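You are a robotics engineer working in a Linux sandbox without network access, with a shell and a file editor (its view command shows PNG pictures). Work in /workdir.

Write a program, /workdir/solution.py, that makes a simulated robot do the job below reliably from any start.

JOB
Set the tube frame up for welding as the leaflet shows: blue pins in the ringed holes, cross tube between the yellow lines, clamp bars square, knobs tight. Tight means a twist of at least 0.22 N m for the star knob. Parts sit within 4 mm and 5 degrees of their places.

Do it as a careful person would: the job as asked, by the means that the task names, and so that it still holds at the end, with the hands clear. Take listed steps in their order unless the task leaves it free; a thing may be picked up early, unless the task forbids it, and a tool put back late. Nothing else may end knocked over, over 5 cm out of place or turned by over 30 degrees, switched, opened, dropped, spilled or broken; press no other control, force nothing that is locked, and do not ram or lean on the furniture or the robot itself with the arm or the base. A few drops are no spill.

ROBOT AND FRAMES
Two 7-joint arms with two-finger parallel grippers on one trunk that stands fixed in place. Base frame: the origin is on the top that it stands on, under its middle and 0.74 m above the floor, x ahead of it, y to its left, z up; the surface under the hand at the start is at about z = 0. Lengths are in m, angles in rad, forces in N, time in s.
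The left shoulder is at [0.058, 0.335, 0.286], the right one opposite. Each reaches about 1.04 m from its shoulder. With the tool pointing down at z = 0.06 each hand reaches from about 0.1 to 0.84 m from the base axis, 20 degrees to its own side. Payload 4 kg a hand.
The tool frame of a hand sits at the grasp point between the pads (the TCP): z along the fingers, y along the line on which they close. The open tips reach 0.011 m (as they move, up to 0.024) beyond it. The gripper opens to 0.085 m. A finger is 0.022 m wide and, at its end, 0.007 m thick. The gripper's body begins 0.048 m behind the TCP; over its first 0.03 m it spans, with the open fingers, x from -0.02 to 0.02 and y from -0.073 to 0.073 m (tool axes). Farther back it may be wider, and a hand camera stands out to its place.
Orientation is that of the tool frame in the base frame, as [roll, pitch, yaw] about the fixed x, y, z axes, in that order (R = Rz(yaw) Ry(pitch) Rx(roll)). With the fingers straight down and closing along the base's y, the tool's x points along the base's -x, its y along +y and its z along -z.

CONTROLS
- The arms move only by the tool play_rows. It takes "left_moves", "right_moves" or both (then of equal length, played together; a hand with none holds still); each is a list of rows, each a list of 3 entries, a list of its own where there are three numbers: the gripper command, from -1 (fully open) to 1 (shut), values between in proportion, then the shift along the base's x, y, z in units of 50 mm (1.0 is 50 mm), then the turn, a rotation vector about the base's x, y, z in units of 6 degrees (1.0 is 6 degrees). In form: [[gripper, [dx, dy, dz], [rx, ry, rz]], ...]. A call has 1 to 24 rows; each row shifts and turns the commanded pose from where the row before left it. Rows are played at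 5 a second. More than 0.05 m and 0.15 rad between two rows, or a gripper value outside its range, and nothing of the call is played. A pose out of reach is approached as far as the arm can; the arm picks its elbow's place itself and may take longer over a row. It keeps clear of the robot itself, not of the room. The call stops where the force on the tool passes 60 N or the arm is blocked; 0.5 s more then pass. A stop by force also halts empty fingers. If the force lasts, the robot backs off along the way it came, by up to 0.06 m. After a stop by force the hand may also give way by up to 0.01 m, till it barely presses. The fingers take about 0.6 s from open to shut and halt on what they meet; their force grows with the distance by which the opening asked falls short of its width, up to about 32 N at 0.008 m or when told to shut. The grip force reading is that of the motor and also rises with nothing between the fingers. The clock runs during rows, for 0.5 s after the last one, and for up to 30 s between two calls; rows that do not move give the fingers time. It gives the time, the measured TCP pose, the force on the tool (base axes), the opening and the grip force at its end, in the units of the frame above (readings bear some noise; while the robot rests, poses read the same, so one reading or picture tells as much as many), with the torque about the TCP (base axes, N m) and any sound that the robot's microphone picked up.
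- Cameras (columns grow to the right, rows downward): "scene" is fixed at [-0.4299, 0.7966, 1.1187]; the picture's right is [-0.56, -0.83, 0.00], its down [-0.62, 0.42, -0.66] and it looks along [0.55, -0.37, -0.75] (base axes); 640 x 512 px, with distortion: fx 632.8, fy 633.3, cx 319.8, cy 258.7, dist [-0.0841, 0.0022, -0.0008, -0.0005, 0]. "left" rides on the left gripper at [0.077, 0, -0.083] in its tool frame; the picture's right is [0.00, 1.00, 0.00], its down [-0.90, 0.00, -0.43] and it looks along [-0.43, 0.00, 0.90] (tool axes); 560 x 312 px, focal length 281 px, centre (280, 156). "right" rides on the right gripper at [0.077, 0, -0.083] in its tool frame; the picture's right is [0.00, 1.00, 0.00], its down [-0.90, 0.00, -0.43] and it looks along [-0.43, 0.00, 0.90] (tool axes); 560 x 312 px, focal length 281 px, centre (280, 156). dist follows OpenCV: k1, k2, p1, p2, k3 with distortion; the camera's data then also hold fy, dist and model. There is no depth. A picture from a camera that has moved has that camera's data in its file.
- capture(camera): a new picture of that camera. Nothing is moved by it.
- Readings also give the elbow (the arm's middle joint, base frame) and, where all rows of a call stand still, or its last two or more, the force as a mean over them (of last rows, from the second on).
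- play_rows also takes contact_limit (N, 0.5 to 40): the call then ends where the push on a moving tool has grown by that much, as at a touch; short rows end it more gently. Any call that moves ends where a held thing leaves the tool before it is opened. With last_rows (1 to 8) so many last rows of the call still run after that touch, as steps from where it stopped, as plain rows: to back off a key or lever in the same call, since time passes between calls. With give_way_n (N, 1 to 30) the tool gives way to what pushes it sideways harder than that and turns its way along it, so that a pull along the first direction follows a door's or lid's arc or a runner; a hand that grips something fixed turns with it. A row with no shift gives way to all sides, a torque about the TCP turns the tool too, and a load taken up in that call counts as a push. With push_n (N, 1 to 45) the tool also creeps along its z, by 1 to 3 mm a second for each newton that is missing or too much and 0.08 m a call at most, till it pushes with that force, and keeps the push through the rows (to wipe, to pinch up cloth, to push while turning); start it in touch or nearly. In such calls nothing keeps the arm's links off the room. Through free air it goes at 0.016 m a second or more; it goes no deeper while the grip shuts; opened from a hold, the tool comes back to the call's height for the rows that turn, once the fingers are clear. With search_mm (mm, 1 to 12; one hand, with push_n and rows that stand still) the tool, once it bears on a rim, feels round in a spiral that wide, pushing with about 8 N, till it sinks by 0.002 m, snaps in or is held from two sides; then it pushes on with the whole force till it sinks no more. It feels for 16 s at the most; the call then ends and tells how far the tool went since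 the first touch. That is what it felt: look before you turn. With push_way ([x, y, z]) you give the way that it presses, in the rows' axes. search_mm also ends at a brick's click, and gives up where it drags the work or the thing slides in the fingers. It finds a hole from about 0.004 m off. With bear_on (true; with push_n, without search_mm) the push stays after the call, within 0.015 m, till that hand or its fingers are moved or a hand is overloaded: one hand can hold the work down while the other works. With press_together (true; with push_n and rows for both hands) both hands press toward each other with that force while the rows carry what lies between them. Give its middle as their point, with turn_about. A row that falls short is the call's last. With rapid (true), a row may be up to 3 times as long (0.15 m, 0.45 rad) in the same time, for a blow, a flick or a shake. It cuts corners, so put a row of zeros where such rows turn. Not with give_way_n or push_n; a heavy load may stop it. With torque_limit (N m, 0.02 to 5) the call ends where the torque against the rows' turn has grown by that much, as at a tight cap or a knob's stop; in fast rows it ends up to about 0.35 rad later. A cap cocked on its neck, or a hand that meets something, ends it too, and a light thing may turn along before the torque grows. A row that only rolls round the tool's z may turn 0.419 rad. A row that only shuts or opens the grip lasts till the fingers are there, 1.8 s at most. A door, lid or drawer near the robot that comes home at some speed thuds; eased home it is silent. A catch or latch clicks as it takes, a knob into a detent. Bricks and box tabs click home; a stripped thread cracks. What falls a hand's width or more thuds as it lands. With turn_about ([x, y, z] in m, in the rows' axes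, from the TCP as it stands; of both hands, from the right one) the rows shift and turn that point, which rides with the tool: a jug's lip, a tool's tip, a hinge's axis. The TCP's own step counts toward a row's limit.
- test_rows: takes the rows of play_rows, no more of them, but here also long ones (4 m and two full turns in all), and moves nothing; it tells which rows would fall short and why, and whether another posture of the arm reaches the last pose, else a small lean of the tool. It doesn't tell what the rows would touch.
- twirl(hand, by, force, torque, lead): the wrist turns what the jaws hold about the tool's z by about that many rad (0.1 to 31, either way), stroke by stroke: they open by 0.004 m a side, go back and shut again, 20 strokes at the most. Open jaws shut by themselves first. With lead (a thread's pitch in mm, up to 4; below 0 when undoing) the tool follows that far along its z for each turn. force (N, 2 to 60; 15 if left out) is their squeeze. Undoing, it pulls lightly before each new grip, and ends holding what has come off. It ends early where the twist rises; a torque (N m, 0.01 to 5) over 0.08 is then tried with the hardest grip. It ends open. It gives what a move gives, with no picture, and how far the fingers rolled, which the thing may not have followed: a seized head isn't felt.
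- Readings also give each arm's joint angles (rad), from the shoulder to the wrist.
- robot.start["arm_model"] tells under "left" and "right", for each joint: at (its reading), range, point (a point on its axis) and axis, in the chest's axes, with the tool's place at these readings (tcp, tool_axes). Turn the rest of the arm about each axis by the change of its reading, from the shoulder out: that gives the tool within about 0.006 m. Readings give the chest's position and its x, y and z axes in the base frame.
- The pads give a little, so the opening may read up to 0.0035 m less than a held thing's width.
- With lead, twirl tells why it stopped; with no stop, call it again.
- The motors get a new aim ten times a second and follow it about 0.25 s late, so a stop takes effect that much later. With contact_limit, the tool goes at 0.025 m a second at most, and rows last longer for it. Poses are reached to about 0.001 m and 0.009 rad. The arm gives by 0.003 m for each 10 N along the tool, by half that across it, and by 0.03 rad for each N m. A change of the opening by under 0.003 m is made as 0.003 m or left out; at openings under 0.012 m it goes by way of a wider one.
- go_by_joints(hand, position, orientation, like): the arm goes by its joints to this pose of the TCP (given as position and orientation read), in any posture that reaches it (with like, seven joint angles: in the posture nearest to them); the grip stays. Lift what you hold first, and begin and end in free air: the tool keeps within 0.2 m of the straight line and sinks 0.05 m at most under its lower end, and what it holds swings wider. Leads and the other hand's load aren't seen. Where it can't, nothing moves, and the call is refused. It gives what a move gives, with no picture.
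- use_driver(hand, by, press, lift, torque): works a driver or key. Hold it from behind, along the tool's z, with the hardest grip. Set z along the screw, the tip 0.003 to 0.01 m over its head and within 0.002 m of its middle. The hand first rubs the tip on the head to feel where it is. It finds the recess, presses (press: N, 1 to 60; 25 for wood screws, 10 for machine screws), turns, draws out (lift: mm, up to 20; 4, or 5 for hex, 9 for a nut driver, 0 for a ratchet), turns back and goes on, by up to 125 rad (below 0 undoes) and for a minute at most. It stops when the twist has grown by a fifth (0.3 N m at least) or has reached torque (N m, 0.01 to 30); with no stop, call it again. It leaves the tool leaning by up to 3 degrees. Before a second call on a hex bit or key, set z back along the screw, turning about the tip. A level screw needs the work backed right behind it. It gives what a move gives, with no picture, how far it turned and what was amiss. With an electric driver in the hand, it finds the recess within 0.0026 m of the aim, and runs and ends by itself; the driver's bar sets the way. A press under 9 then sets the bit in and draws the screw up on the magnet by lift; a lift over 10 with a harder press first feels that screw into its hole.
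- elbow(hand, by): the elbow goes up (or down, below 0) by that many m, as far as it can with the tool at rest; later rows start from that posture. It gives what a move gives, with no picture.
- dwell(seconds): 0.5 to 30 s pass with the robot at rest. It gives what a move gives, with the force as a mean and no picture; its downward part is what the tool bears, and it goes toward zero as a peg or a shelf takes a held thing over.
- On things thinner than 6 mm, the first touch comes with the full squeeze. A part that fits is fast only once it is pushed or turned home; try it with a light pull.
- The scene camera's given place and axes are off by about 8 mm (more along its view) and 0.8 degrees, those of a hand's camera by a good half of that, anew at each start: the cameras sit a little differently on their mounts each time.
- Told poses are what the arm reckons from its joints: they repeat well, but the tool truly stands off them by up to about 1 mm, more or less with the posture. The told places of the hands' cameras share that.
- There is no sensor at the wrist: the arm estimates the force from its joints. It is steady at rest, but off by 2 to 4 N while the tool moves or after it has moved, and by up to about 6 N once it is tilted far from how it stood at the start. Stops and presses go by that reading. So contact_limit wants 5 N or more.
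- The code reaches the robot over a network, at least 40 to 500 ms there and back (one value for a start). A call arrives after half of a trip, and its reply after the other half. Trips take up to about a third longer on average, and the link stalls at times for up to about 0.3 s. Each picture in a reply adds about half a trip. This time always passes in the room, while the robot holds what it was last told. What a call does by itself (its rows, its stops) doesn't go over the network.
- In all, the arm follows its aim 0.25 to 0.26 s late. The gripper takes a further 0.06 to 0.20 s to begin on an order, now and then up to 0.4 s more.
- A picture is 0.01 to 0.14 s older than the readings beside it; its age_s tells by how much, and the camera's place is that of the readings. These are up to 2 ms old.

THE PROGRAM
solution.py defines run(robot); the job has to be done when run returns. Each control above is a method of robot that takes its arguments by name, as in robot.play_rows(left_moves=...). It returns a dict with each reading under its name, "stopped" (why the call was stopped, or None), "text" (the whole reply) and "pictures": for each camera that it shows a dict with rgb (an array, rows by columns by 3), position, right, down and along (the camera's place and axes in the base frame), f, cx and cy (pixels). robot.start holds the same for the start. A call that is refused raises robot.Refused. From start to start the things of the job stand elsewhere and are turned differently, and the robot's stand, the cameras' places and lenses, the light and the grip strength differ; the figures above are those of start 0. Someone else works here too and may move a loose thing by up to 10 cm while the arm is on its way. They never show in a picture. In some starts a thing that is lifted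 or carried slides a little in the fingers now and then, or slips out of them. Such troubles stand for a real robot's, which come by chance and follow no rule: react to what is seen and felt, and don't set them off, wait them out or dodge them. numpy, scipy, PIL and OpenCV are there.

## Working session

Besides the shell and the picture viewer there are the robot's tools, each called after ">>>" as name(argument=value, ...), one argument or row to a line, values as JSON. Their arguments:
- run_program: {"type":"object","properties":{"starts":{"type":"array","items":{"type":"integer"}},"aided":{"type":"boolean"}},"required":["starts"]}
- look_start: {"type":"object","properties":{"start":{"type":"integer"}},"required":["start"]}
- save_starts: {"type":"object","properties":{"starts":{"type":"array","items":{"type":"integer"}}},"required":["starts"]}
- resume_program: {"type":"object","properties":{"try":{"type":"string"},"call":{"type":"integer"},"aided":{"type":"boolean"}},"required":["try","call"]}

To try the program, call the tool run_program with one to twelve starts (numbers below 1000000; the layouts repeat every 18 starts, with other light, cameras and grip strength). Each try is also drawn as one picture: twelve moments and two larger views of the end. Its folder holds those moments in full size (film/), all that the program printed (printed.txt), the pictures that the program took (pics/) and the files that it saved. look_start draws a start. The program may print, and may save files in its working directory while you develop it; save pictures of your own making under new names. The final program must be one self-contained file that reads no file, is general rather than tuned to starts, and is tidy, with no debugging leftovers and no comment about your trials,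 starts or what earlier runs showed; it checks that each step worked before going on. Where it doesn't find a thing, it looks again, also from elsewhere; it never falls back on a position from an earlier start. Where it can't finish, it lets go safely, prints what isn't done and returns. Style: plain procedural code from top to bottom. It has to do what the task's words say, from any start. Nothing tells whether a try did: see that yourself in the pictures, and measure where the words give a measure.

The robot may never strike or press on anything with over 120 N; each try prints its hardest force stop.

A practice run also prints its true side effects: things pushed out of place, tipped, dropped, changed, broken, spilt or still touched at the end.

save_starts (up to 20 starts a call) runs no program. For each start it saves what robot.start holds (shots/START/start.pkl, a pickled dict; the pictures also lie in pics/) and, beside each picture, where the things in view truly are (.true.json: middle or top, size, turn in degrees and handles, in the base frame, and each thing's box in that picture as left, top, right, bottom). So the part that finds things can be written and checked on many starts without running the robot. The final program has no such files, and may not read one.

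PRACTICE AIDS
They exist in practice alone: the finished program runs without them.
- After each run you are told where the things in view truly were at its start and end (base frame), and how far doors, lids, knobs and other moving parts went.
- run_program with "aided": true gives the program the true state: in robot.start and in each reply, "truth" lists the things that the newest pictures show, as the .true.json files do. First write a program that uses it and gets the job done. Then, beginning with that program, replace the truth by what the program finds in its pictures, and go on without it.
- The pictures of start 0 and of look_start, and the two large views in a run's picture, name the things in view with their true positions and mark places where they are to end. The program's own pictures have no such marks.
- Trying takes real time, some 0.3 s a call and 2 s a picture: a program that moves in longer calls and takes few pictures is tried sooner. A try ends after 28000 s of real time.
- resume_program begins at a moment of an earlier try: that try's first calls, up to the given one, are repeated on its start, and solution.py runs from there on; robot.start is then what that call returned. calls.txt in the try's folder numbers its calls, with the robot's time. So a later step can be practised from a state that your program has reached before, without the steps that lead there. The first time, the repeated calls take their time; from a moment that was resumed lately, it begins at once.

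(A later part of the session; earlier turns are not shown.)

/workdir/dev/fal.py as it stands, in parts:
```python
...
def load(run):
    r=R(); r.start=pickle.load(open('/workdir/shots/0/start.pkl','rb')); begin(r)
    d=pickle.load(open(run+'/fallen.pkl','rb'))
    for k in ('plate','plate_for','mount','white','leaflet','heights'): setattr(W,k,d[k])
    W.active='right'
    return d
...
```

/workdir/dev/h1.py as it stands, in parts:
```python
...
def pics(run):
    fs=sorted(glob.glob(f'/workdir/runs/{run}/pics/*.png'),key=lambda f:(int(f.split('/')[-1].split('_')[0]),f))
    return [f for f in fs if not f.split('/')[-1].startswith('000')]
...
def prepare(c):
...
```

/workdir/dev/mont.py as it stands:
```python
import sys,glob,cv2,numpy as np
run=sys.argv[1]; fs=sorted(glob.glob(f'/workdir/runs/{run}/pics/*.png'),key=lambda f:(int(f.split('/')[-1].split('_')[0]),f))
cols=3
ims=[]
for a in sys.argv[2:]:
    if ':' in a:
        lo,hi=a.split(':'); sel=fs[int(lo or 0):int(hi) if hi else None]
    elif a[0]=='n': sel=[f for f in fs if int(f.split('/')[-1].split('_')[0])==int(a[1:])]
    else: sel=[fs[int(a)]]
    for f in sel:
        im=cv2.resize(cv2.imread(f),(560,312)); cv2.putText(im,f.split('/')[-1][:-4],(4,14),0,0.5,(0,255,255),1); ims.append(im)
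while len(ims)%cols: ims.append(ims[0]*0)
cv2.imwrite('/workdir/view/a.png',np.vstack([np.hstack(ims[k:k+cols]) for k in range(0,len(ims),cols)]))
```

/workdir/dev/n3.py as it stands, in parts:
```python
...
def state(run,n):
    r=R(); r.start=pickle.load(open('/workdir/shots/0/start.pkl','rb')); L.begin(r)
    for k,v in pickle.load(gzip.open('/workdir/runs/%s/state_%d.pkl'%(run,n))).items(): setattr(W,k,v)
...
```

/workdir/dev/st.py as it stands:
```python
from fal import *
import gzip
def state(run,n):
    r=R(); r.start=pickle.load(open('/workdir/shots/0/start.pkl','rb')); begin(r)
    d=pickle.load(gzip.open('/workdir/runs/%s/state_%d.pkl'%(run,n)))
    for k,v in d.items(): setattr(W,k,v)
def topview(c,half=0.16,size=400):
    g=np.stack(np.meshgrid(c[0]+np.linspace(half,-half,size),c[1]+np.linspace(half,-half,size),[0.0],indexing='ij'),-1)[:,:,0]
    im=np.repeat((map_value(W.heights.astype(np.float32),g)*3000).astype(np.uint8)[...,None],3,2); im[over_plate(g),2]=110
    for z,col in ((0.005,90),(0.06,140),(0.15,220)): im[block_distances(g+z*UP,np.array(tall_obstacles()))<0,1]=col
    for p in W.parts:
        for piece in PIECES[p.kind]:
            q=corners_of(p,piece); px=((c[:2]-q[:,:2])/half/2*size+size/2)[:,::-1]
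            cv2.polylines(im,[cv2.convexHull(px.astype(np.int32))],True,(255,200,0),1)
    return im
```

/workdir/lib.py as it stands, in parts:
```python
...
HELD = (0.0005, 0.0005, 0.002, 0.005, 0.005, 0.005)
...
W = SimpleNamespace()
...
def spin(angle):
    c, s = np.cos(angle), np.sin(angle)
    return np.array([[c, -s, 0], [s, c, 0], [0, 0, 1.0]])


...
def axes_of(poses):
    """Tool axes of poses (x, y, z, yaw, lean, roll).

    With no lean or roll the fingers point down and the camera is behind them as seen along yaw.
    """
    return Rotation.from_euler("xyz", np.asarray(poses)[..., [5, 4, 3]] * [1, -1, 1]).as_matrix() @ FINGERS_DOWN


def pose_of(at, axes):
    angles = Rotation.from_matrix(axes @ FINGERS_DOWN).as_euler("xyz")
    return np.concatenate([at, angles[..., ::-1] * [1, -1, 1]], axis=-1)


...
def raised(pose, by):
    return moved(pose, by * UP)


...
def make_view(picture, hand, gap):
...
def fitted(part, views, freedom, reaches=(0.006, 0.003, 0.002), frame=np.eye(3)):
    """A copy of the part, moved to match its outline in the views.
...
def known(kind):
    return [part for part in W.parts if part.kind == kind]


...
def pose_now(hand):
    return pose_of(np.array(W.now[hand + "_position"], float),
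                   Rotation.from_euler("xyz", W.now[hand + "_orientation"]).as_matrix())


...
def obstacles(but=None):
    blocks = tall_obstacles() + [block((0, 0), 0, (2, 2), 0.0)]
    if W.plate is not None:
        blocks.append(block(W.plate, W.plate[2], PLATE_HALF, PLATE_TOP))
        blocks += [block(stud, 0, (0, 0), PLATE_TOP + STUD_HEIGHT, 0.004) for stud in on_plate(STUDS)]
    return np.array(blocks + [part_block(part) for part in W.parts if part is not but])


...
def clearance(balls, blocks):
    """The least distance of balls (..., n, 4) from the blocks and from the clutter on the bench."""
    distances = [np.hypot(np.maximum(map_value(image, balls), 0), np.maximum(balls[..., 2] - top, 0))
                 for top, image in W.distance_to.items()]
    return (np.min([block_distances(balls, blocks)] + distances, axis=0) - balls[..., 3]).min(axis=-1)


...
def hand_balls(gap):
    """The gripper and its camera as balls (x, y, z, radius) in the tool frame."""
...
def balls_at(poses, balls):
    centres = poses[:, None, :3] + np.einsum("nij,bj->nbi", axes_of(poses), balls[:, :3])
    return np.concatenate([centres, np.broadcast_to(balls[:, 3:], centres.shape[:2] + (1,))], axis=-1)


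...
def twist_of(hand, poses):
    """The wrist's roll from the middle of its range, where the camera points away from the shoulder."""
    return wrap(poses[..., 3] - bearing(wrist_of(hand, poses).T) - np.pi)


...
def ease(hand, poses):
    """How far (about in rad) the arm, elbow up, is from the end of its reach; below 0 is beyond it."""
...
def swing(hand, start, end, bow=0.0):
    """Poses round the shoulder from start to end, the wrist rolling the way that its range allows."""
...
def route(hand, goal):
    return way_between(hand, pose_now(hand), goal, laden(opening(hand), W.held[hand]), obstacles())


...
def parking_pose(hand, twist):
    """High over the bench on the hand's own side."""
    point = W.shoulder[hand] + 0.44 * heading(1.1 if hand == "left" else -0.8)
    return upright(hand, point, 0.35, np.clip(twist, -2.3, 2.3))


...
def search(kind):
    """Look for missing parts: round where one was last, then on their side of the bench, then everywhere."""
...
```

```bash
cd /workdir && python3 dev/mont.py 045_start128 n496 n506 n514 n518 n532 n537 n547 n560 n569 n574 n578 n581 && cp view/a.png view/b.png && python3 dev/mont.py 045_start127 n476 n481 n491 n500 n505 n516 n526 n534 n537
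```

```text
(no output)
```

View /workdir/view/b.png

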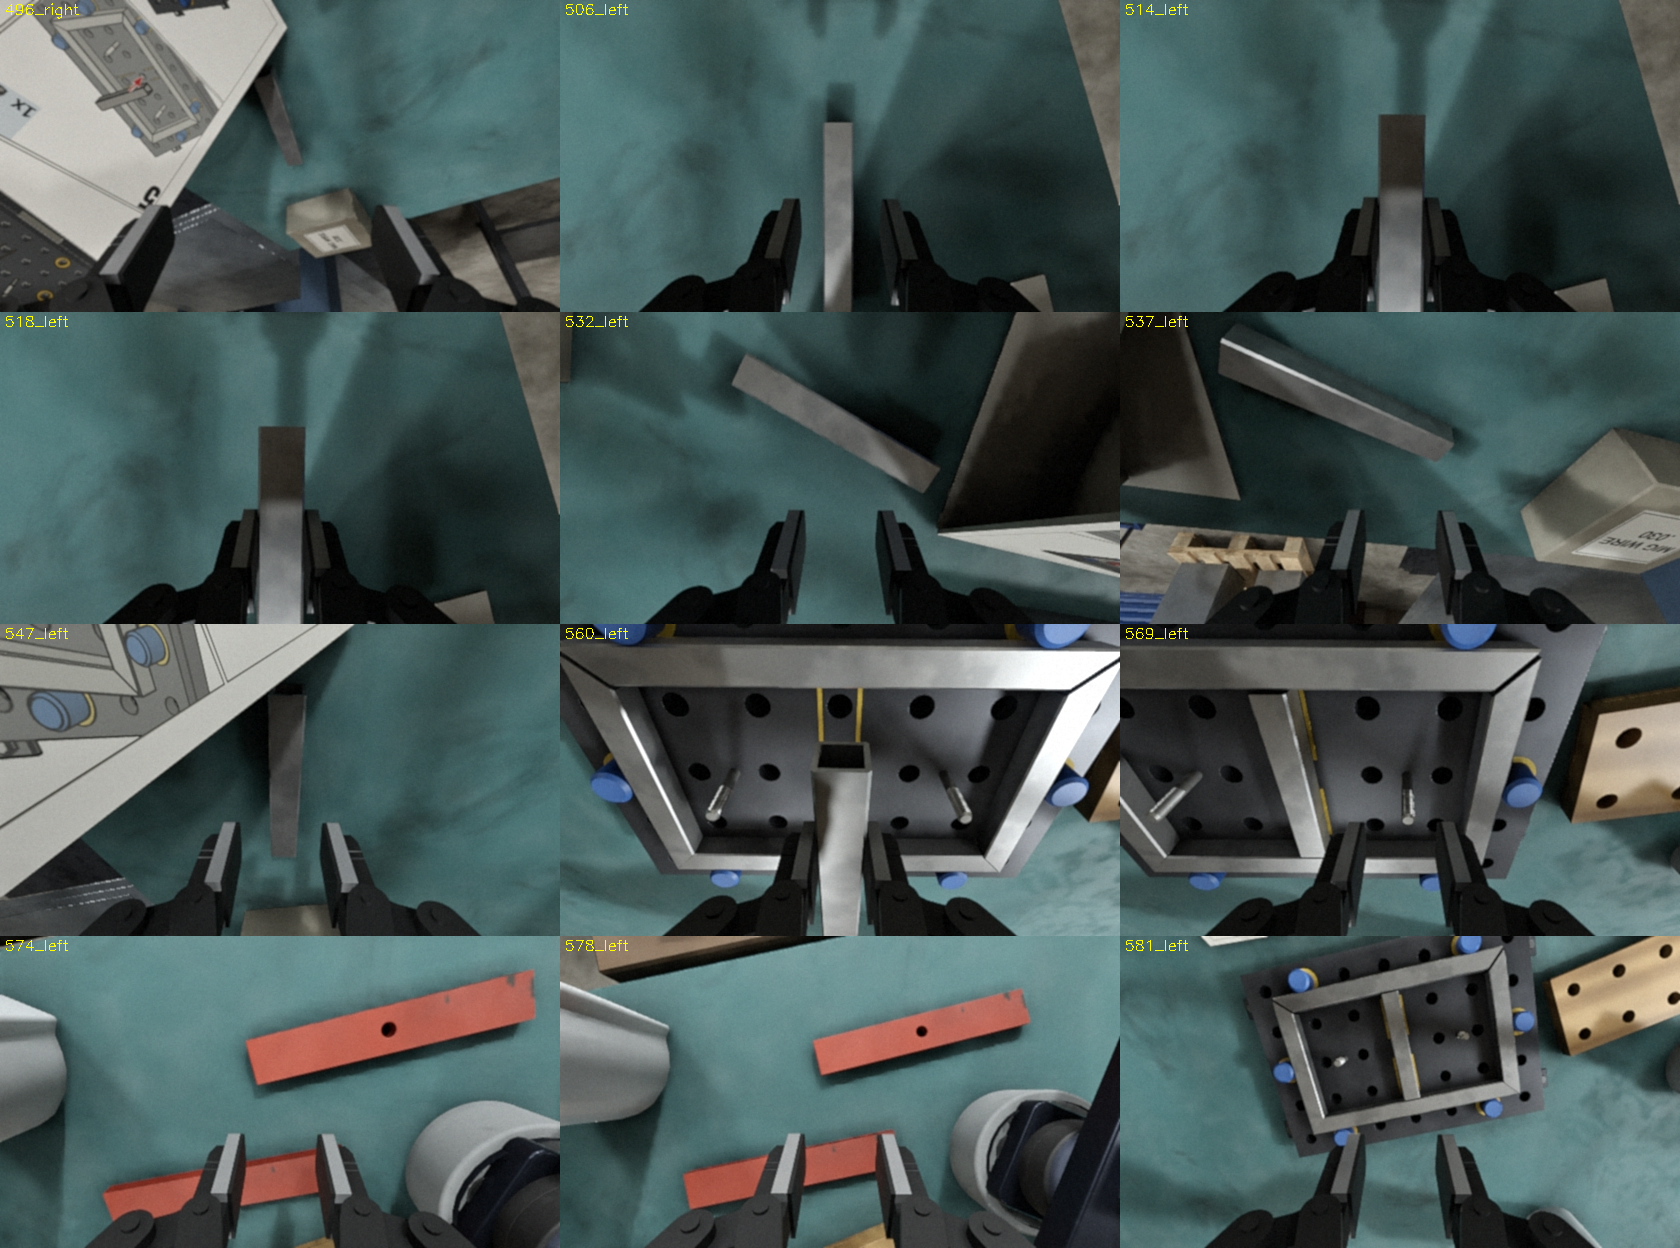

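View /workdir/view/a.png

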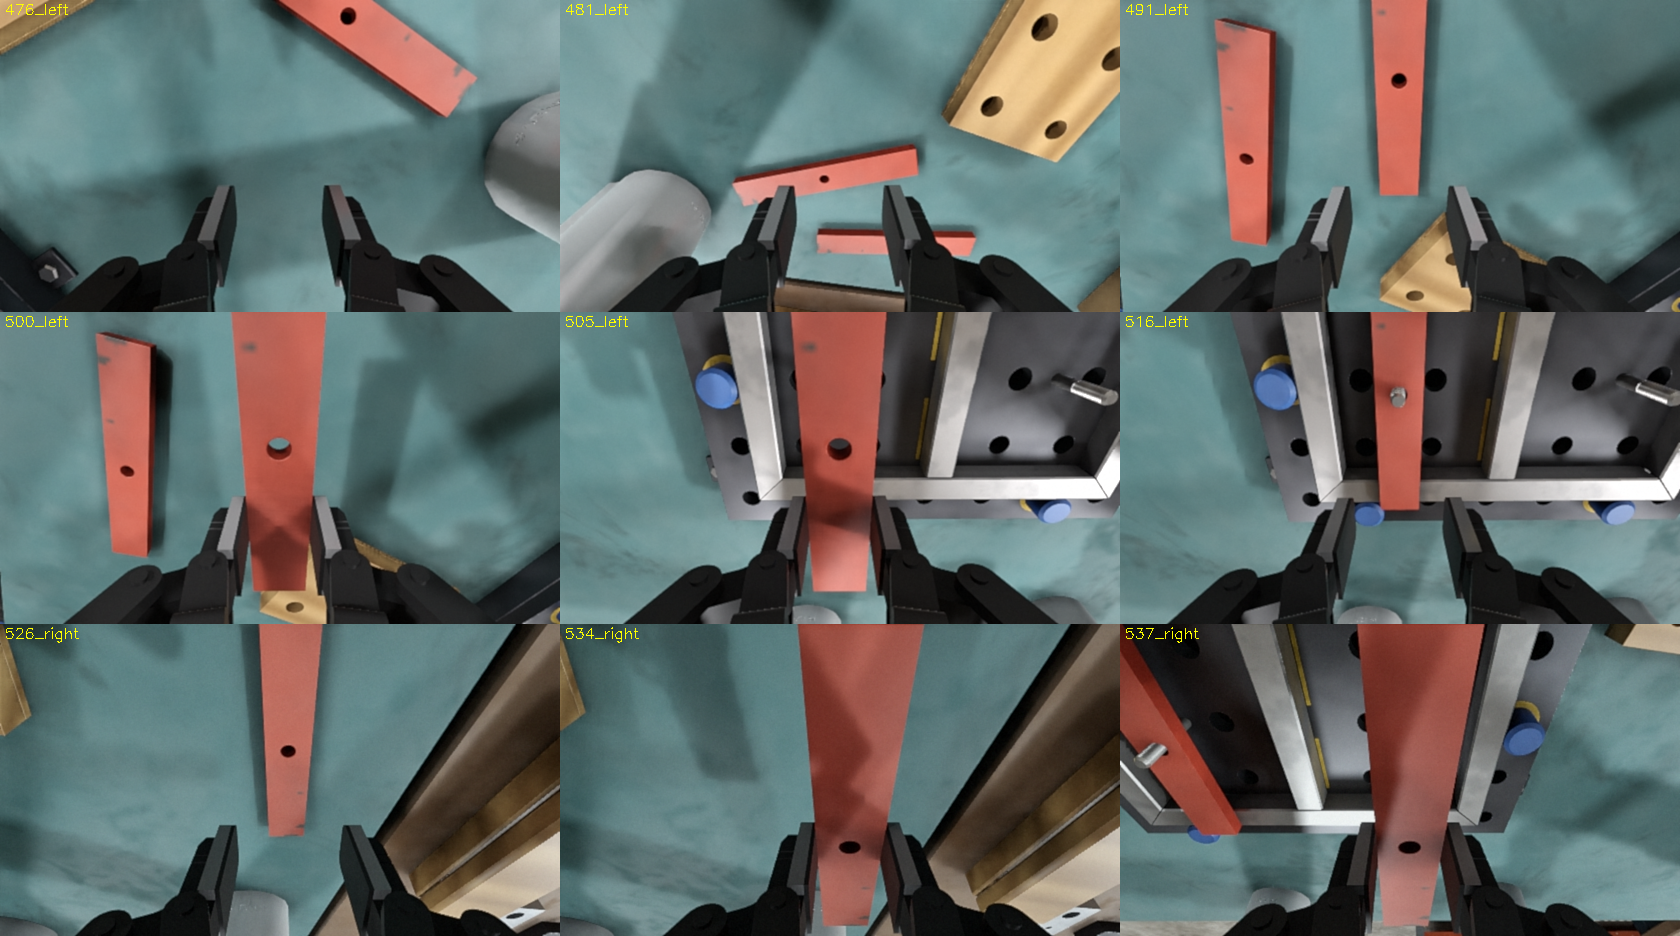

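```bash
cd /workdir && python3 dev/mont.py 045_start128 n410 n421 n424 n435 n440 n448 n451 n460 n469 n472 n482 n487 n490 n496 n506 && python3 -c "
import cv2; im=cv2.imread('view/a.png'); cv2.imwrite('view/a.png',cv2.resize(im,None,fx=.75,fy=.75,interpolation=cv2.INTER_AREA))"; sed -n 436,500p runs/045_start128/calls.txt | awk '{printf "%s:%s:%s ",$1,$2,substr($4,1,4)}'
```

```text
436:580.7:play 437:582.8:elbo 438:582.9:capt 439:583.1:test 440:587.0:play 441:587.1:test 442:590.9:play 443:590.9:capt 444:593.1:test 445:597.5:play 446:597.6:capt 447:597.7:test 448:602.3:play 449:602.4:test 450:606.8:play 451:606.9:capt 452:609.7:play 453:614.3:go_b 454:614.4:test 455:615.4:play 456:616.7:play 457:616.8:test 458:620.8:play 459:620.9:test 460:624.8:play 461:624.9:capt 462:625.1:test 463:626.7:play 464:627.7:play 465:628.6:play 466:630.2:play 467:631.2:play 468:633.2:play 469:633.3:capt 470:634.5:play 471:634.6:test 472:635.8:play 473:635.9:capt 474:636.0:test 475:637.6:play 476:638.6:play 477:639.5:play 478:640.5:play 479:641.5:play 480:643.9:play 481:644.9:play 482:646.5:play 483:647.8:play 484:648.0:test 485:651.1:play 486:651.2:capt 487:651.4:test 488:655.8:play 489:655.8:test 490:660.2:play 491:660.3:capt 492:661.9:play 493:662.1:test 494:667.0:play 495:667.1:test 496:672.1:play 497:672.2:test 498:677.0:play 499:678.8:elbo 500:678.9:capt 
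```

View /workdir/view/a.png

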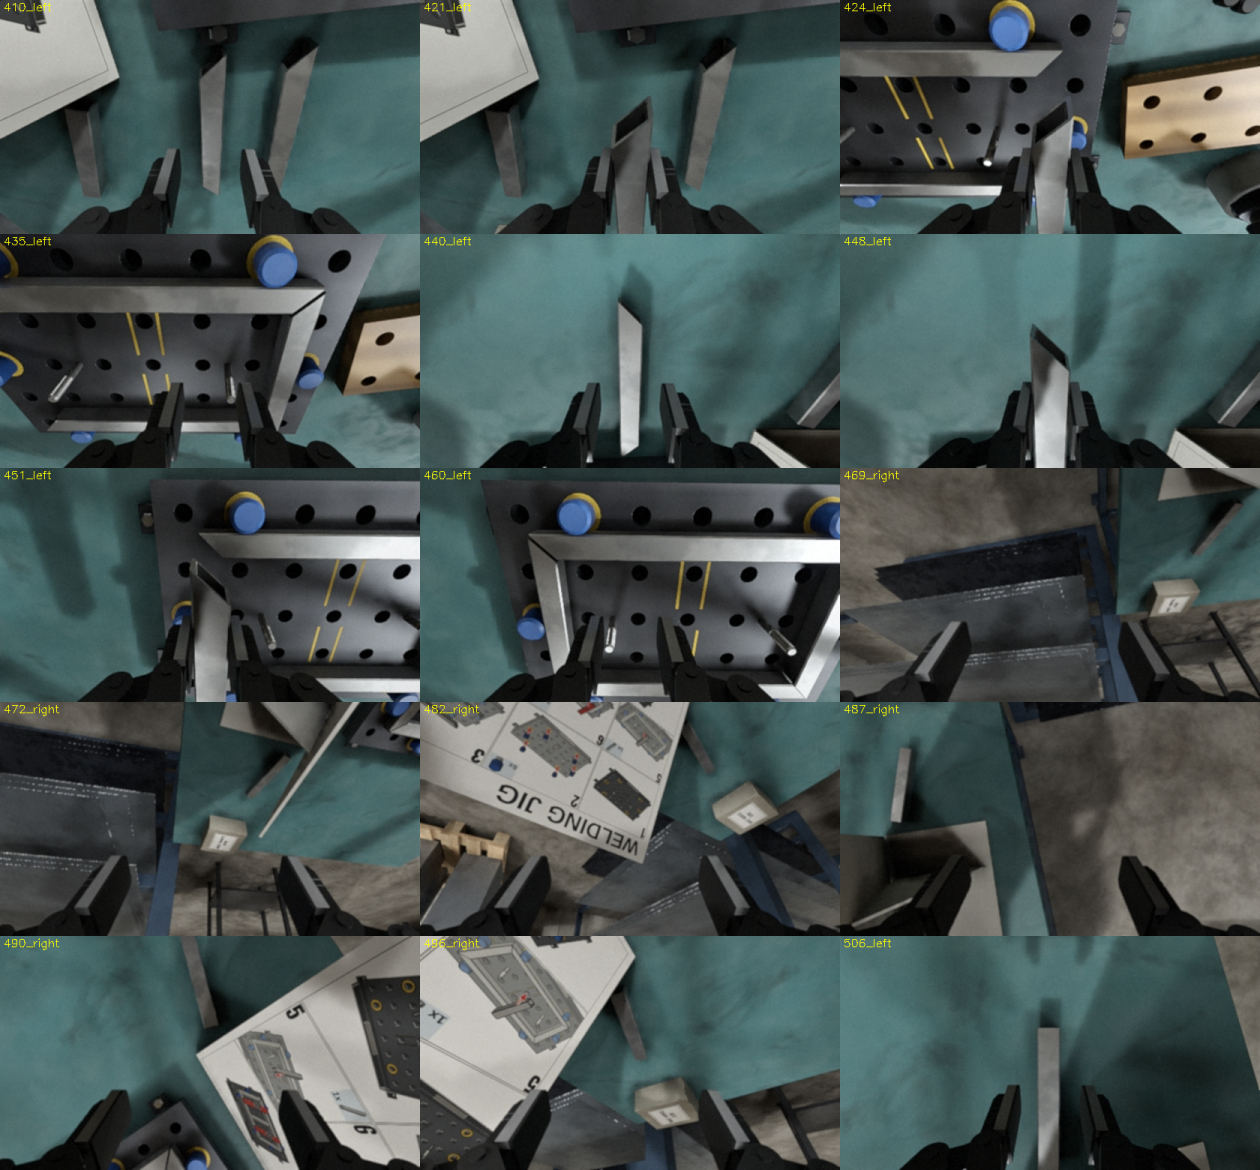

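```bash
cd /workdir/dev && sed -n 410,436p ../runs/045_start128/calls.txt | awk '{printf "%s:%s:%s ",$1,$2,substr($4,1,4)}'; echo; cat > l4.py <<'E'
from h1 import *
state('046_start128',401)
f='/workdir/runs/045_start128/pics/460_left'
j=json.load(open(f+'.json')); j['rgb']=cv2.imread(f+'.png')[...,::-1].copy(); v=make_view(j,'left',0.032)
print('logged pose',pose_now('left'),twist_of('left',pose_now('left')),ease('left',pose_now('left')[None]))
p=pose_of(v.tool_at,v.tool_axes); print('pose',p,twist_of('left',p),ease('left',p[None]))
W.now['left_position']=p[:3]; W.now['left_orientation']=Rotation.from_matrix(axes_of(p)).as_euler('xyz')
goal=np.array([0.7614,0.1105,0.0995,0.2667,0.2,0])
print(route('left',goal) is not None, route('left',parking_pose('left',twist_of('left',p))) is not None)
for z in (0,0.03,0.06,0.1,0.15,0.2): print(z,ease('left',raised(p,z)[None]),clearance(balls_at(raised(p,z)[None],hand_balls(0.032)),obstacles()))
print(ease('left',swing('left',p,goal)))
E
python3 l4.py
```

```text
410:537.0:test 411:538.4:play 412:542.4:play 413:543.8:play 414:545.4:play 415:545.5:test 416:547.0:play 417:547.1:capt 418:548.3:play 419:548.4:test 420:551.5:play 421:551.6:test 422:554.8:play 423:556.6:elbo 424:557.1:test 425:561.6:play 426:561.7:capt 427:562.1:test 428:564.1:play 429:564.2:capt 430:565.1:test 431:569.7:play 432:569.8:test 433:574.3:play 434:576.0:elbo 435:576.1:test 436:580.7:play 
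logged pose [ 0.4773  0.1401  0.1331  2.1776 -0.016  -0.0004] -0.5422777890334802 [0.5977]
pose [ 0.479   0.1402  0.1332  2.1819 -0.0207 -0.0029] -0.5398099246777672 [0.5925]
True True
0 [0.5925] [0.0405]
0.03 [0.6765] [0.0653]
0.06 [0.762] [0.0931]
0.1 [0.8422] [0.1316]
0.15 [0.6948] [0.1807]
0.2 [0.5437] [0.2266]
[0.6159 0.6377 0.6589 0.6793 0.6989 0.7186 0.7362 0.7528 0.7682 0.7826 0.796  0.8091 0.8206 0.8315 0.7608 0.683  0.6007 0.5226 0.4443 0.3659 0.2874 0.2088]
```

```bash
cd /workdir/dev && cat > h9.py <<'E'
from h1 import *
out=[]
for f in sorted(glob.glob('/workdir/runs/04[46]_start*/printed.txt')):
    run=f.split('/')[-2]; fs=pics(run)
    sts=sorted(int(s.split('_')[-1][:-4]) for s in glob.glob(f'/workdir/runs/{run}/state_*.pkl'))
    J={int(l.split()[0]):[np.array(eval(x)) for x in re.findall(r'\[.*?\]',l)] for l in open(f'/workdir/runs/{run}/joints.txt')}
    for l in open(f):
        m=re.search(r'picked gap (\S+) held \[(.*?)\]',l)
        if m: pk=(float(m.group(1)),np.array(m.group(2).split(),float))
        m=re.search(r'\[(\d+) \d+s p(\d+)\]   lifted q(\S+) s\S+ (.*?) at \[(.*?)\] yaw (\S+) .*err \[(.*?)\] mm tilt (\S+)',l)
        if not m: continue
        n,p=int(m.group(1)),int(m.group(2))
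        c=dict(pos=J[max(k for k in J if k<=n)][1 if 'left' in fs[p-1] else 3],run=run,st=max(s for s in sts if s<=n),f=fs[p-1],gap=pk[0],held=pk[1],kind=m.group(4),yaw=np.radians(float(m.group(6))))
        v,part,A=prepare(c); W.parts=[q for q in W.parts if q is not min(known(part.kind),key=lambda q:np.linalg.norm(np.cross(q.at-part.at,part.axes[:,0])))]
        fit=lambda: fitted(part,[v],np.add(HELD,(0,0,0,0,2*np.linalg.norm((part.at-c['pos'])[:2]),0)),frame=spin(pose_of(part.at,A)[3])).quality
        a=fit(); pale=v.tones['pale']; v.tones['pale']=v.tones['red']; b=fit(); v.tones['pale']=pale*.5+v.tones['red']; d=fit()
        out.append((np.linalg.norm(np.array(m.group(7).split(),float))>8,c['kind'],int(m.group(8)),float(m.group(3)),a,b,d))
for bad in (False,True):
    R_=[o for o in out if o[0]==bad]; print('bad' if bad else 'good',len(R_))
    for k,name in ((4,'pale'),(5,'hue'),(6,'mix')): q=np.sort([o[k] for o in R_]); print(' ',name,np.round(q[-12:] if bad else q[:12],2))
print([(o[2],round(o[4],2),round(o[5],2),round(o[6],2)) for o in [tuple(float(x) if isinstance(x,np.floating) else x for x in o) for o in out] if o[0] and o[1]=='long tube'])
E
python3 h9.py
```

```text
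good 55
  pale [0.34 0.38 0.44 0.54 0.56 0.57 0.57 0.61 0.62 0.64 0.69 0.71]
  hue [0.07 0.14 0.2  0.35 0.36 0.37 0.42 0.48 0.52 0.54 0.61 0.61]
  mix [0.63 0.68 0.74 0.76 0.76 0.79 0.79 0.8  0.8  0.81 0.82 0.84]
bad 31
  pale [0.29 0.3  0.31 0.32 0.32 0.33 0.36 0.39 0.39 0.47 0.55 0.65]
  hue [0.32 0.34 0.34 0.36 0.37 0.44 0.45 0.47 0.67 0.74 0.81 0.86]
  mix [0.31 0.32 0.35 0.36 0.37 0.38 0.4  0.47 0.56 0.58 0.68 0.7 ]
[(15, 0.08, 0.25, 0.22), (1, 0.65, 0.74, 0.7), (0, 0.32, 0.44, 0.4), (17, 0.22, 0.26, 0.2), (17, 0.39, 0.37, 0.38), (18, 0.28, 0.34, 0.27), (0, 0.33, 0.45, 0.37)]
```

```bash
cd /workdir && md5sum solution.py good/*.py && wc -l solution.py src/*.py && cat dev/build.sh && grep -n "seen_in_hand\|put_back" src/*.py && cat dev/h9.py
```

```text
daf30936a1f78c0fe3e78914d089e31e  solution.py
4c9a82544d9d668a0f232850917a5f79  good/solution_018.py
558c2272872a25f6f9eba5f9719507ca  good/solution_030.py
daf30936a1f78c0fe3e78914d089e31e  good/solution_045.py
  2139 solution.py
   144 src/10_head.py
   178 src/20_cam.py
   180 src/25_parts.py
   293 src/27_find.py
    82 src/30_arm.py
   296 src/40_plan.py
    86 src/45_view.py
   103 src/50_cal.py
   205 src/60_grip.py
   262 src/65_move.py
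   310 src/70_job.py
  4278 total
#!/bin/bash
cd /workdir; cat src/*.py > lib.py; cat lib.py "$@" > solution.py; python3 -m py_compile solution.py
src/50_cal.py:97:    W.last_seen, W.ruled_out, W.sought, W.put_back, W.came_from, W.in_doubt = {}, [], set(), set(), None, False
src/65_move.py:122:def seen_in_hand(hand, view):
src/65_move.py:130:    seen = seen_in_hand(hand, view_of_held(hand))
src/65_move.py:198:    if kind not in ROUND and kind not in W.put_back and seen_in_hand(hand, look(hand)).quality < 0.5:
src/65_move.py:199:        W.put_back.add(kind)
src/65_move.py:201:    W.put_back.discard(kind)
from h1 import *
out=[]
for f in sorted(glob.glob('/workdir/runs/04[46]_start*/printed.txt')):
    run=f.split('/')[-2]; fs=pics(run)
    sts=sorted(int(s.split('_')[-1][:-4]) for s in glob.glob(f'/workdir/runs/{run}/state_*.pkl'))
    J={int(l.split()[0]):[np.array(eval(x)) for x in re.findall(r'\[.*?\]',l)] for l in open(f'/workdir/runs/{run}/joints.txt')}
    for l in open(f):
        m=re.search(r'picked gap (\S+) held \[(.*?)\]',l)
        if m: pk=(float(m.group(1)),np.array(m.group(2).split(),float))
        m=re.search(r'\[(\d+) \d+s p(\d+)\]   lifted q(\S+) s\S+ (.*?) at \[(.*?)\] yaw (\S+) .*err \[(.*?)\] mm tilt (\S+)',l)
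        if not m: continue
        n,p=int(m.group(1)),int(m.group(2))
        c=dict(pos=J[max(k for k in J if k<=n)][1 if 'left' in fs[p-1] else 3],run=run,st=max(s for s in sts if s<=n),f=fs[p-1],gap=pk[0],held=pk[1],kind=m.group(4),yaw=np.radians(float(m.group(6))))
        v,part,A=prepare(c); W.parts=[q for q in W.parts if q is not min(known(part.kind),key=lambda q:np.linalg.norm(np.cross(q.at-part.at,part.axes[:,0])))]
        fit=lambda: fitted(part,[v],np.add(HELD,(0,0,0,0,2*np.linalg.norm((part.at-c['pos'])[:2]),0)),frame=spin(pose_of(part.at,A)[3])).quality
        a=fit(); pale=v.tones['pale']; v.tones['pale']=v.tones['red']; b=fit(); v.tones['pale']=pale*.5+v.tones['red']; d=fit()
        out.append((np.linalg.norm(np.array(m.group(7).split(),float))>8,c['kind'],int(m.group(8)),float(m.group(3)),a,b,d))
for bad in (False,True):
    R_=[o for o in out if o[0]==bad]; print('bad' if bad else 'good',len(R_))
    for k,name in ((4,'pale'),(5,'hue'),(6,'mix')): q=np.sort([o[k] for o in R_]); print(' ',name,np.round(q[-12:] if bad else q[:12],2))
print([(o[2],round(o[4],2),round(o[5],2),round(o[6],2)) for o in [tuple(float(x) if isinstance(x,np.floating) else x for x in o) for o in out] if o[0] and o[1]=='long tube'])
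```

```bash
cd /workdir && cat src/65_move.py
```

```text
# ---------------------------------------------------------------- picking up and setting down

def settle(hand, goal):
    """Shift to a pose, and again while the hand stays off it."""
    for gain in (1.0, 1.0, 0.6, 0.6, 0.6):
        miss = difference(goal, pose_now(hand))
        if np.linalg.norm(miss[:2]) < 0.0004 and abs(miss[2]) < 0.001 and np.abs(miss[3:]).max() < 0.008:
            return
        must_shift(hand, pose_now(hand) + gain * miss, 0.015)


def feel_to(hand, goal, step, force):
    """Move gently toward a pose till something is felt; returns how far off the hand is then."""
    for _ in range(3):
        before = pose_now(hand)
        stop = shift(hand, goal, step, contact_limit=force)
        heed(hand, stop if stop and "as much as was asked" not in stop else None)
        if not stop or np.linalg.norm((pose_now(hand) - before)[:3]) < 0.0015:
            break
    return np.linalg.norm((goal - pose_now(hand))[:3])


def pose_to_hold(part, held, near):
    """The tool pose closest to near at which the held part would lie as this one does."""
    turns = alike_turns(part.kind, False)
    if part.kind == "pin" or (part.kind == "knob" and not part.views):
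        turns = np.array([spin(np.radians(k)) for k in range(360)])
    axes = part.axes @ turns @ held.axes.T
    axes = axes[np.argmax(np.einsum("nij,ij->n", axes, axes_of(near)))]
    return pose_of(part.at - axes @ held.at, axes)


def held_in_room(hand):
    pose, held = pose_now(hand), W.held[hand]
    return new_part(held.kind, pose[:3] + axes_of(pose) @ held.at, axes_of(pose) @ held.axes)


def set_held(hand, part):
    pose = pose_now(hand)
    W.held[hand] = new_part(part.kind, (part.at - pose[:3]) @ axes_of(pose), axes_of(pose).T @ part.axes)


def look_again(hand, part):
    """Measure a part once more from right above it, since someone may have moved it."""
    view = look(hand)
    seen = fitted(part, [view], FLAT)
    change = seen.at - part.at
    if seen.quality < 0.6 or np.linalg.norm(change) > 0.005:
        for other in loose(part.kind):
            if other is not part and is_gone(other, [view]):
                mislaid(other)
        mislaid(part)
        find_parts([view], part.kind)
        for other in loose(part.kind):
            other.sure &= not any(other_view is view for other_view in other.views)
        raise Trouble("the %s is no longer where it was" % part.kind)
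    if part.kind == "long tube":
        change -= part.axes[:, 0] * (change @ part.axes[:, 0])
    part.at, part.axes = part.at + change, seen.axes
    update_map(view)


def take_hold(move):
    """Go to a part and shut the jaws on it."""
    hand, part = move.hand, move.part
    held, width = as_held(part.kind, move.grip), W.grips[part.kind].width[move.grip]
    take_over(hand)
    set_jaws(hand, width + move.play)
    try:
        travel(hand, raised(move.pick, HOVER))
        look_again(hand, part)
        pose = pose_to_hold(part, held, move.pick)
        if not can_follow(hand, line(pose_now(hand), pose, 0.02)):
            raise OutOfReach("the %s hand can't get down to the %s" % (hand, part.kind))
    except OutOfReach:
        W.refused[hand].append(move.pick)
        raise
    settle(hand, raised(pose, corners_of(part)[:, 2].max() - pose[2] + tip_length(width) + 0.006))
    part.sure = False
    if feel_to(hand, pose, 0.005, 12) > 0.003:
        W.refused[hand].append(move.pick)
        raise Trouble("the fingers met something beside the %s" % part.kind)
    set_jaws(hand, 0.0)
    narrowest = 0.02 if part.kind == "knob" and not move.place else width - 0.0035
    if not narrowest < opening(hand) < width + 0.0035:
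        W.refused[hand].append(move.pick)
        raise Trouble("the %s was not gripped" % part.kind)
    forget(part)
    set_held(hand, part)
    W.held[hand].at[1], W.held[hand].axes = held.at[1], held.axes
    W.came_from = (held_in_room(hand), pose_now(hand))


def lift(hand, step=0.02):
    must_shift(hand, raised(pose_now(hand), HOVER), step)


def let_go(hand):
    """Open the jaws a little and draw the hand clear; returns the part as it was left."""
    part, fingers = held_in_room(hand), axes_of(pose_now(hand))[:, 2]
    W.held[hand] = None
    W.parts.append(part)
    set_jaws(hand, opening(hand) + release_play(part))
    if tipping(part):
        must_shift(hand, moved(pose_now(hand), -0.03 * unit(fingers * [1, 1, 0]) + 0.001 * UP), 0.004)
    lift(hand)
    return part


def view_of_held(hand):
    """A view of the held part; a tube's end doesn't show in front of another tube."""
    view, part = look(hand), held_in_room(hand)
    if part.kind in TUBES:
        ends = project(view, corners_of(part, top_face(part)))
        if any(covered(view, end, TUBES) for end in ends[in_view(view, ends)]):
            return look_aside(hand, 0.04 * part.axes[:, 0])
    return view


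def seen_in_hand(hand, view):
    """The held part as a view shows it: it may have slid down or, if held off its middle, swung a little."""
    part, pose = held_in_room(hand), pose_now(hand)
    sway = 2 * np.linalg.norm((part.at - pose[:3])[:2])
    return fitted(part, [view], np.add(HELD, (0, 0, 0, 0, sway, 0)), frame=spin(pose[3]))


def measure_in_hand(hand):
    seen = seen_in_hand(hand, view_of_held(hand))
    if seen.quality > 0.6:
        set_held(hand, seen)


def lower(hand, goal, rim):
    """Lower the held part onto its seat, feeling round for that if the part lands on a rim this high."""
    feel_to(hand, raised(goal, -0.003), 0.002, 10)
    if rim and pose_now(hand)[2] > goal[2] + min(0.003, 0.2 * rim):
        play(hand, [still_row(hand)] * 3, push_n=14, search_mm=5, push_way=[0, 0, -1])
        feel_to(hand, raised(pose_now(hand), goal[2] - 0.003 - pose_now(hand)[2]), 0.002, 10)
        if pose_now(hand)[2] > goal[2] + 0.4 * rim:
            raise Trouble("the %s would not go down into its place" % W.held[hand].kind)


def screw_on(hand):
    """Turn the held knob, which is on its stud, till it is tight."""
    for _ in range(7):
        stop = note(W.robot.twirl(hand=hand, by=15, lead=KNOB_PITCH, torque=KNOB_TORQUE))["stopped"]
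        if stop:
            break
    W.grip[hand] = 1 - opening(hand) / 0.0425
    if "torque asked" not in (stop or ""):
        let_go(hand)
        raise Trouble("the knob did not come tight: %s" % stop)


def set_down(hand, target, near, place=None):
    """Carry the held part to a target, lower it till it rests, and let go; returns it as it was left."""
    aside = np.zeros(3) if place is None else spin(W.plate[2]) @ place.aside
    rim = RIM[target.kind] if over_plate(target.at) or in_pin_block(target) else 0.0
    try:
        travel(hand, raised(near, HOVER))
        measure_in_hand(hand)
        if not arrived(hand, raised(near, HOVER)):
            must_shift(hand, raised(near, HOVER))
        goal = pose_to_hold(target, W.held[hand], near)
        if not can_follow(hand, line(pose_now(hand), goal, 0.02)):
            raise OutOfReach("the %s hand can't get down with the %s" % (hand, target.kind))
    except OutOfReach:
        W.refused[hand].append(near)
        raise
    settle(hand, raised(moved(goal, aside), max(rim + 0.006, 0.012)))
    if place is not None and place.kind == "knob":
        lower(hand, raised(goal, KNOB_THREAD), rim - KNOB_THREAD)
        screw_on(hand)
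    else:
        lower(hand, raised(moved(goal, aside), -0.003 * tipping(target)), rim)
    if aside.any():
        slide_to(hand, moved(goal, -0.3 * aside))
    return let_go(hand)


def slide_to(hand, goal):
    """Slide the held part on its seat to a pose, or till it meets something."""
    goal = raised(goal, pose_now(hand)[2] - goal[2])
    for gain in (1.0, 0.8, 0.6):
        miss = difference(goal, pose_now(hand))
        along = abs(miss[:3] @ held_in_room(hand).axes[:, 0])
        if gain == 1.0 or along > 0.0003 or abs(miss[3]) > 0.012:
            feel_to(hand, pose_now(hand) + gain * miss, 0.001, 12)


def carry(move):
    """Take a part to its target. A tube or bar that hangs askew once it is lifted is put back for a second grip."""
    hand, kind = move.hand, move.part.kind
    take_hold(move)
    lift(hand, 0.012)
    if kind not in ROUND and kind not in W.put_back and seen_in_hand(hand, look(hand)).quality < 0.5:
        W.put_back.add(kind)
        raise Trouble("the %s hangs askew in the %s hand" % (kind, hand))
    W.put_back.discard(kind)
    return set_down(hand, move.target, move.put, move.place)


def adjust(move):
    """Put right a part that is nearly in its place, without lifting it."""
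    hand = move.hand
    take_hold(move)
    if move.part.kind == "knob":
        screw_on(hand)
    else:
        goal = pose_to_hold(move.target, W.held[hand], pose_now(hand))
        slide_to(hand, moved(goal, -0.3 * spin(W.plate[2]) @ move.place.aside))
    return let_go(hand)


def set_free(hand):
    """Lower whatever is still between the fingers onto what is under it, and open them."""
    if W.held[hand] is not None:
        part, W.held[hand] = held_in_room(hand), None
        mislaid(part)
        if opening(hand) > 0.006:
            shift(hand, raised(pose_now(hand), -part.at[2]), 0.004, contact_limit=8)
    set_jaws(hand, max(opening(hand) + RELEASE_PLAY, 0.04))


def fishing_move(spot, play):
    """A move that takes a lump of a knob's size from as near this spot as the fingers can get."""
    steps = both_ways((0, 0.006, 0.012, 0.018))
    for offset in sorted(itertools.product(steps, steps, (0, 0.008, 0.016, 0.024, 0.032)), key=np.linalg.norm):
        lump = new_part("knob", spot + spin(W.plate[2]) @ offset, spin(W.plate[2]))
        if any(hold_costs(hand, lump, lump, False, play)[1].min() < 1.5 for hand in HANDS):
            return choose_move([lump], W.places[-1], (detour_moves,), (play,))
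    return None


def room_to_lift(hand, pose):
    poses = line(raised(pose, 0.02), raised(pose, HOVER), 0.01)
    return clearance(balls_at(poses, laden(opening(hand), W.held[hand])), things_on_bench(None)).mean()


def fish_out(kind, spot, play):
    """Take a pin or knob by feel, where no proper grip can be had, and leave it on a free spot."""
    move = fishing_move(spot, play)
    if move is None:
        raise Trouble("the fingers can't get at the %s" % kind)
    hand = move.hand
    take_over(hand)
    W.refused[hand].append(move.pick)
    set_jaws(hand, W.grips["knob"].width[move.grip] + play)
    travel(hand, raised(move.pick, HOVER))
    settle(hand, raised(move.pick, 0.04))
    feel_to(hand, move.pick, 0.004, 8)
    set_jaws(hand, 0.0)
    set_held(hand, new_part(kind, spot, np.eye(3)))
    W.in_doubt, W.came_from = True, None
    feel_to(hand, max((moved(pose_now(hand), aside) for aside in circle(0.02, 0.002, 8)),
                      key=lambda pose: room_to_lift(hand, pose)), 0.004, 8)
    lift(hand, 0.012)
    travel(hand, raised(move.put, HOVER))
    set_free(hand)
    lift(hand)
```

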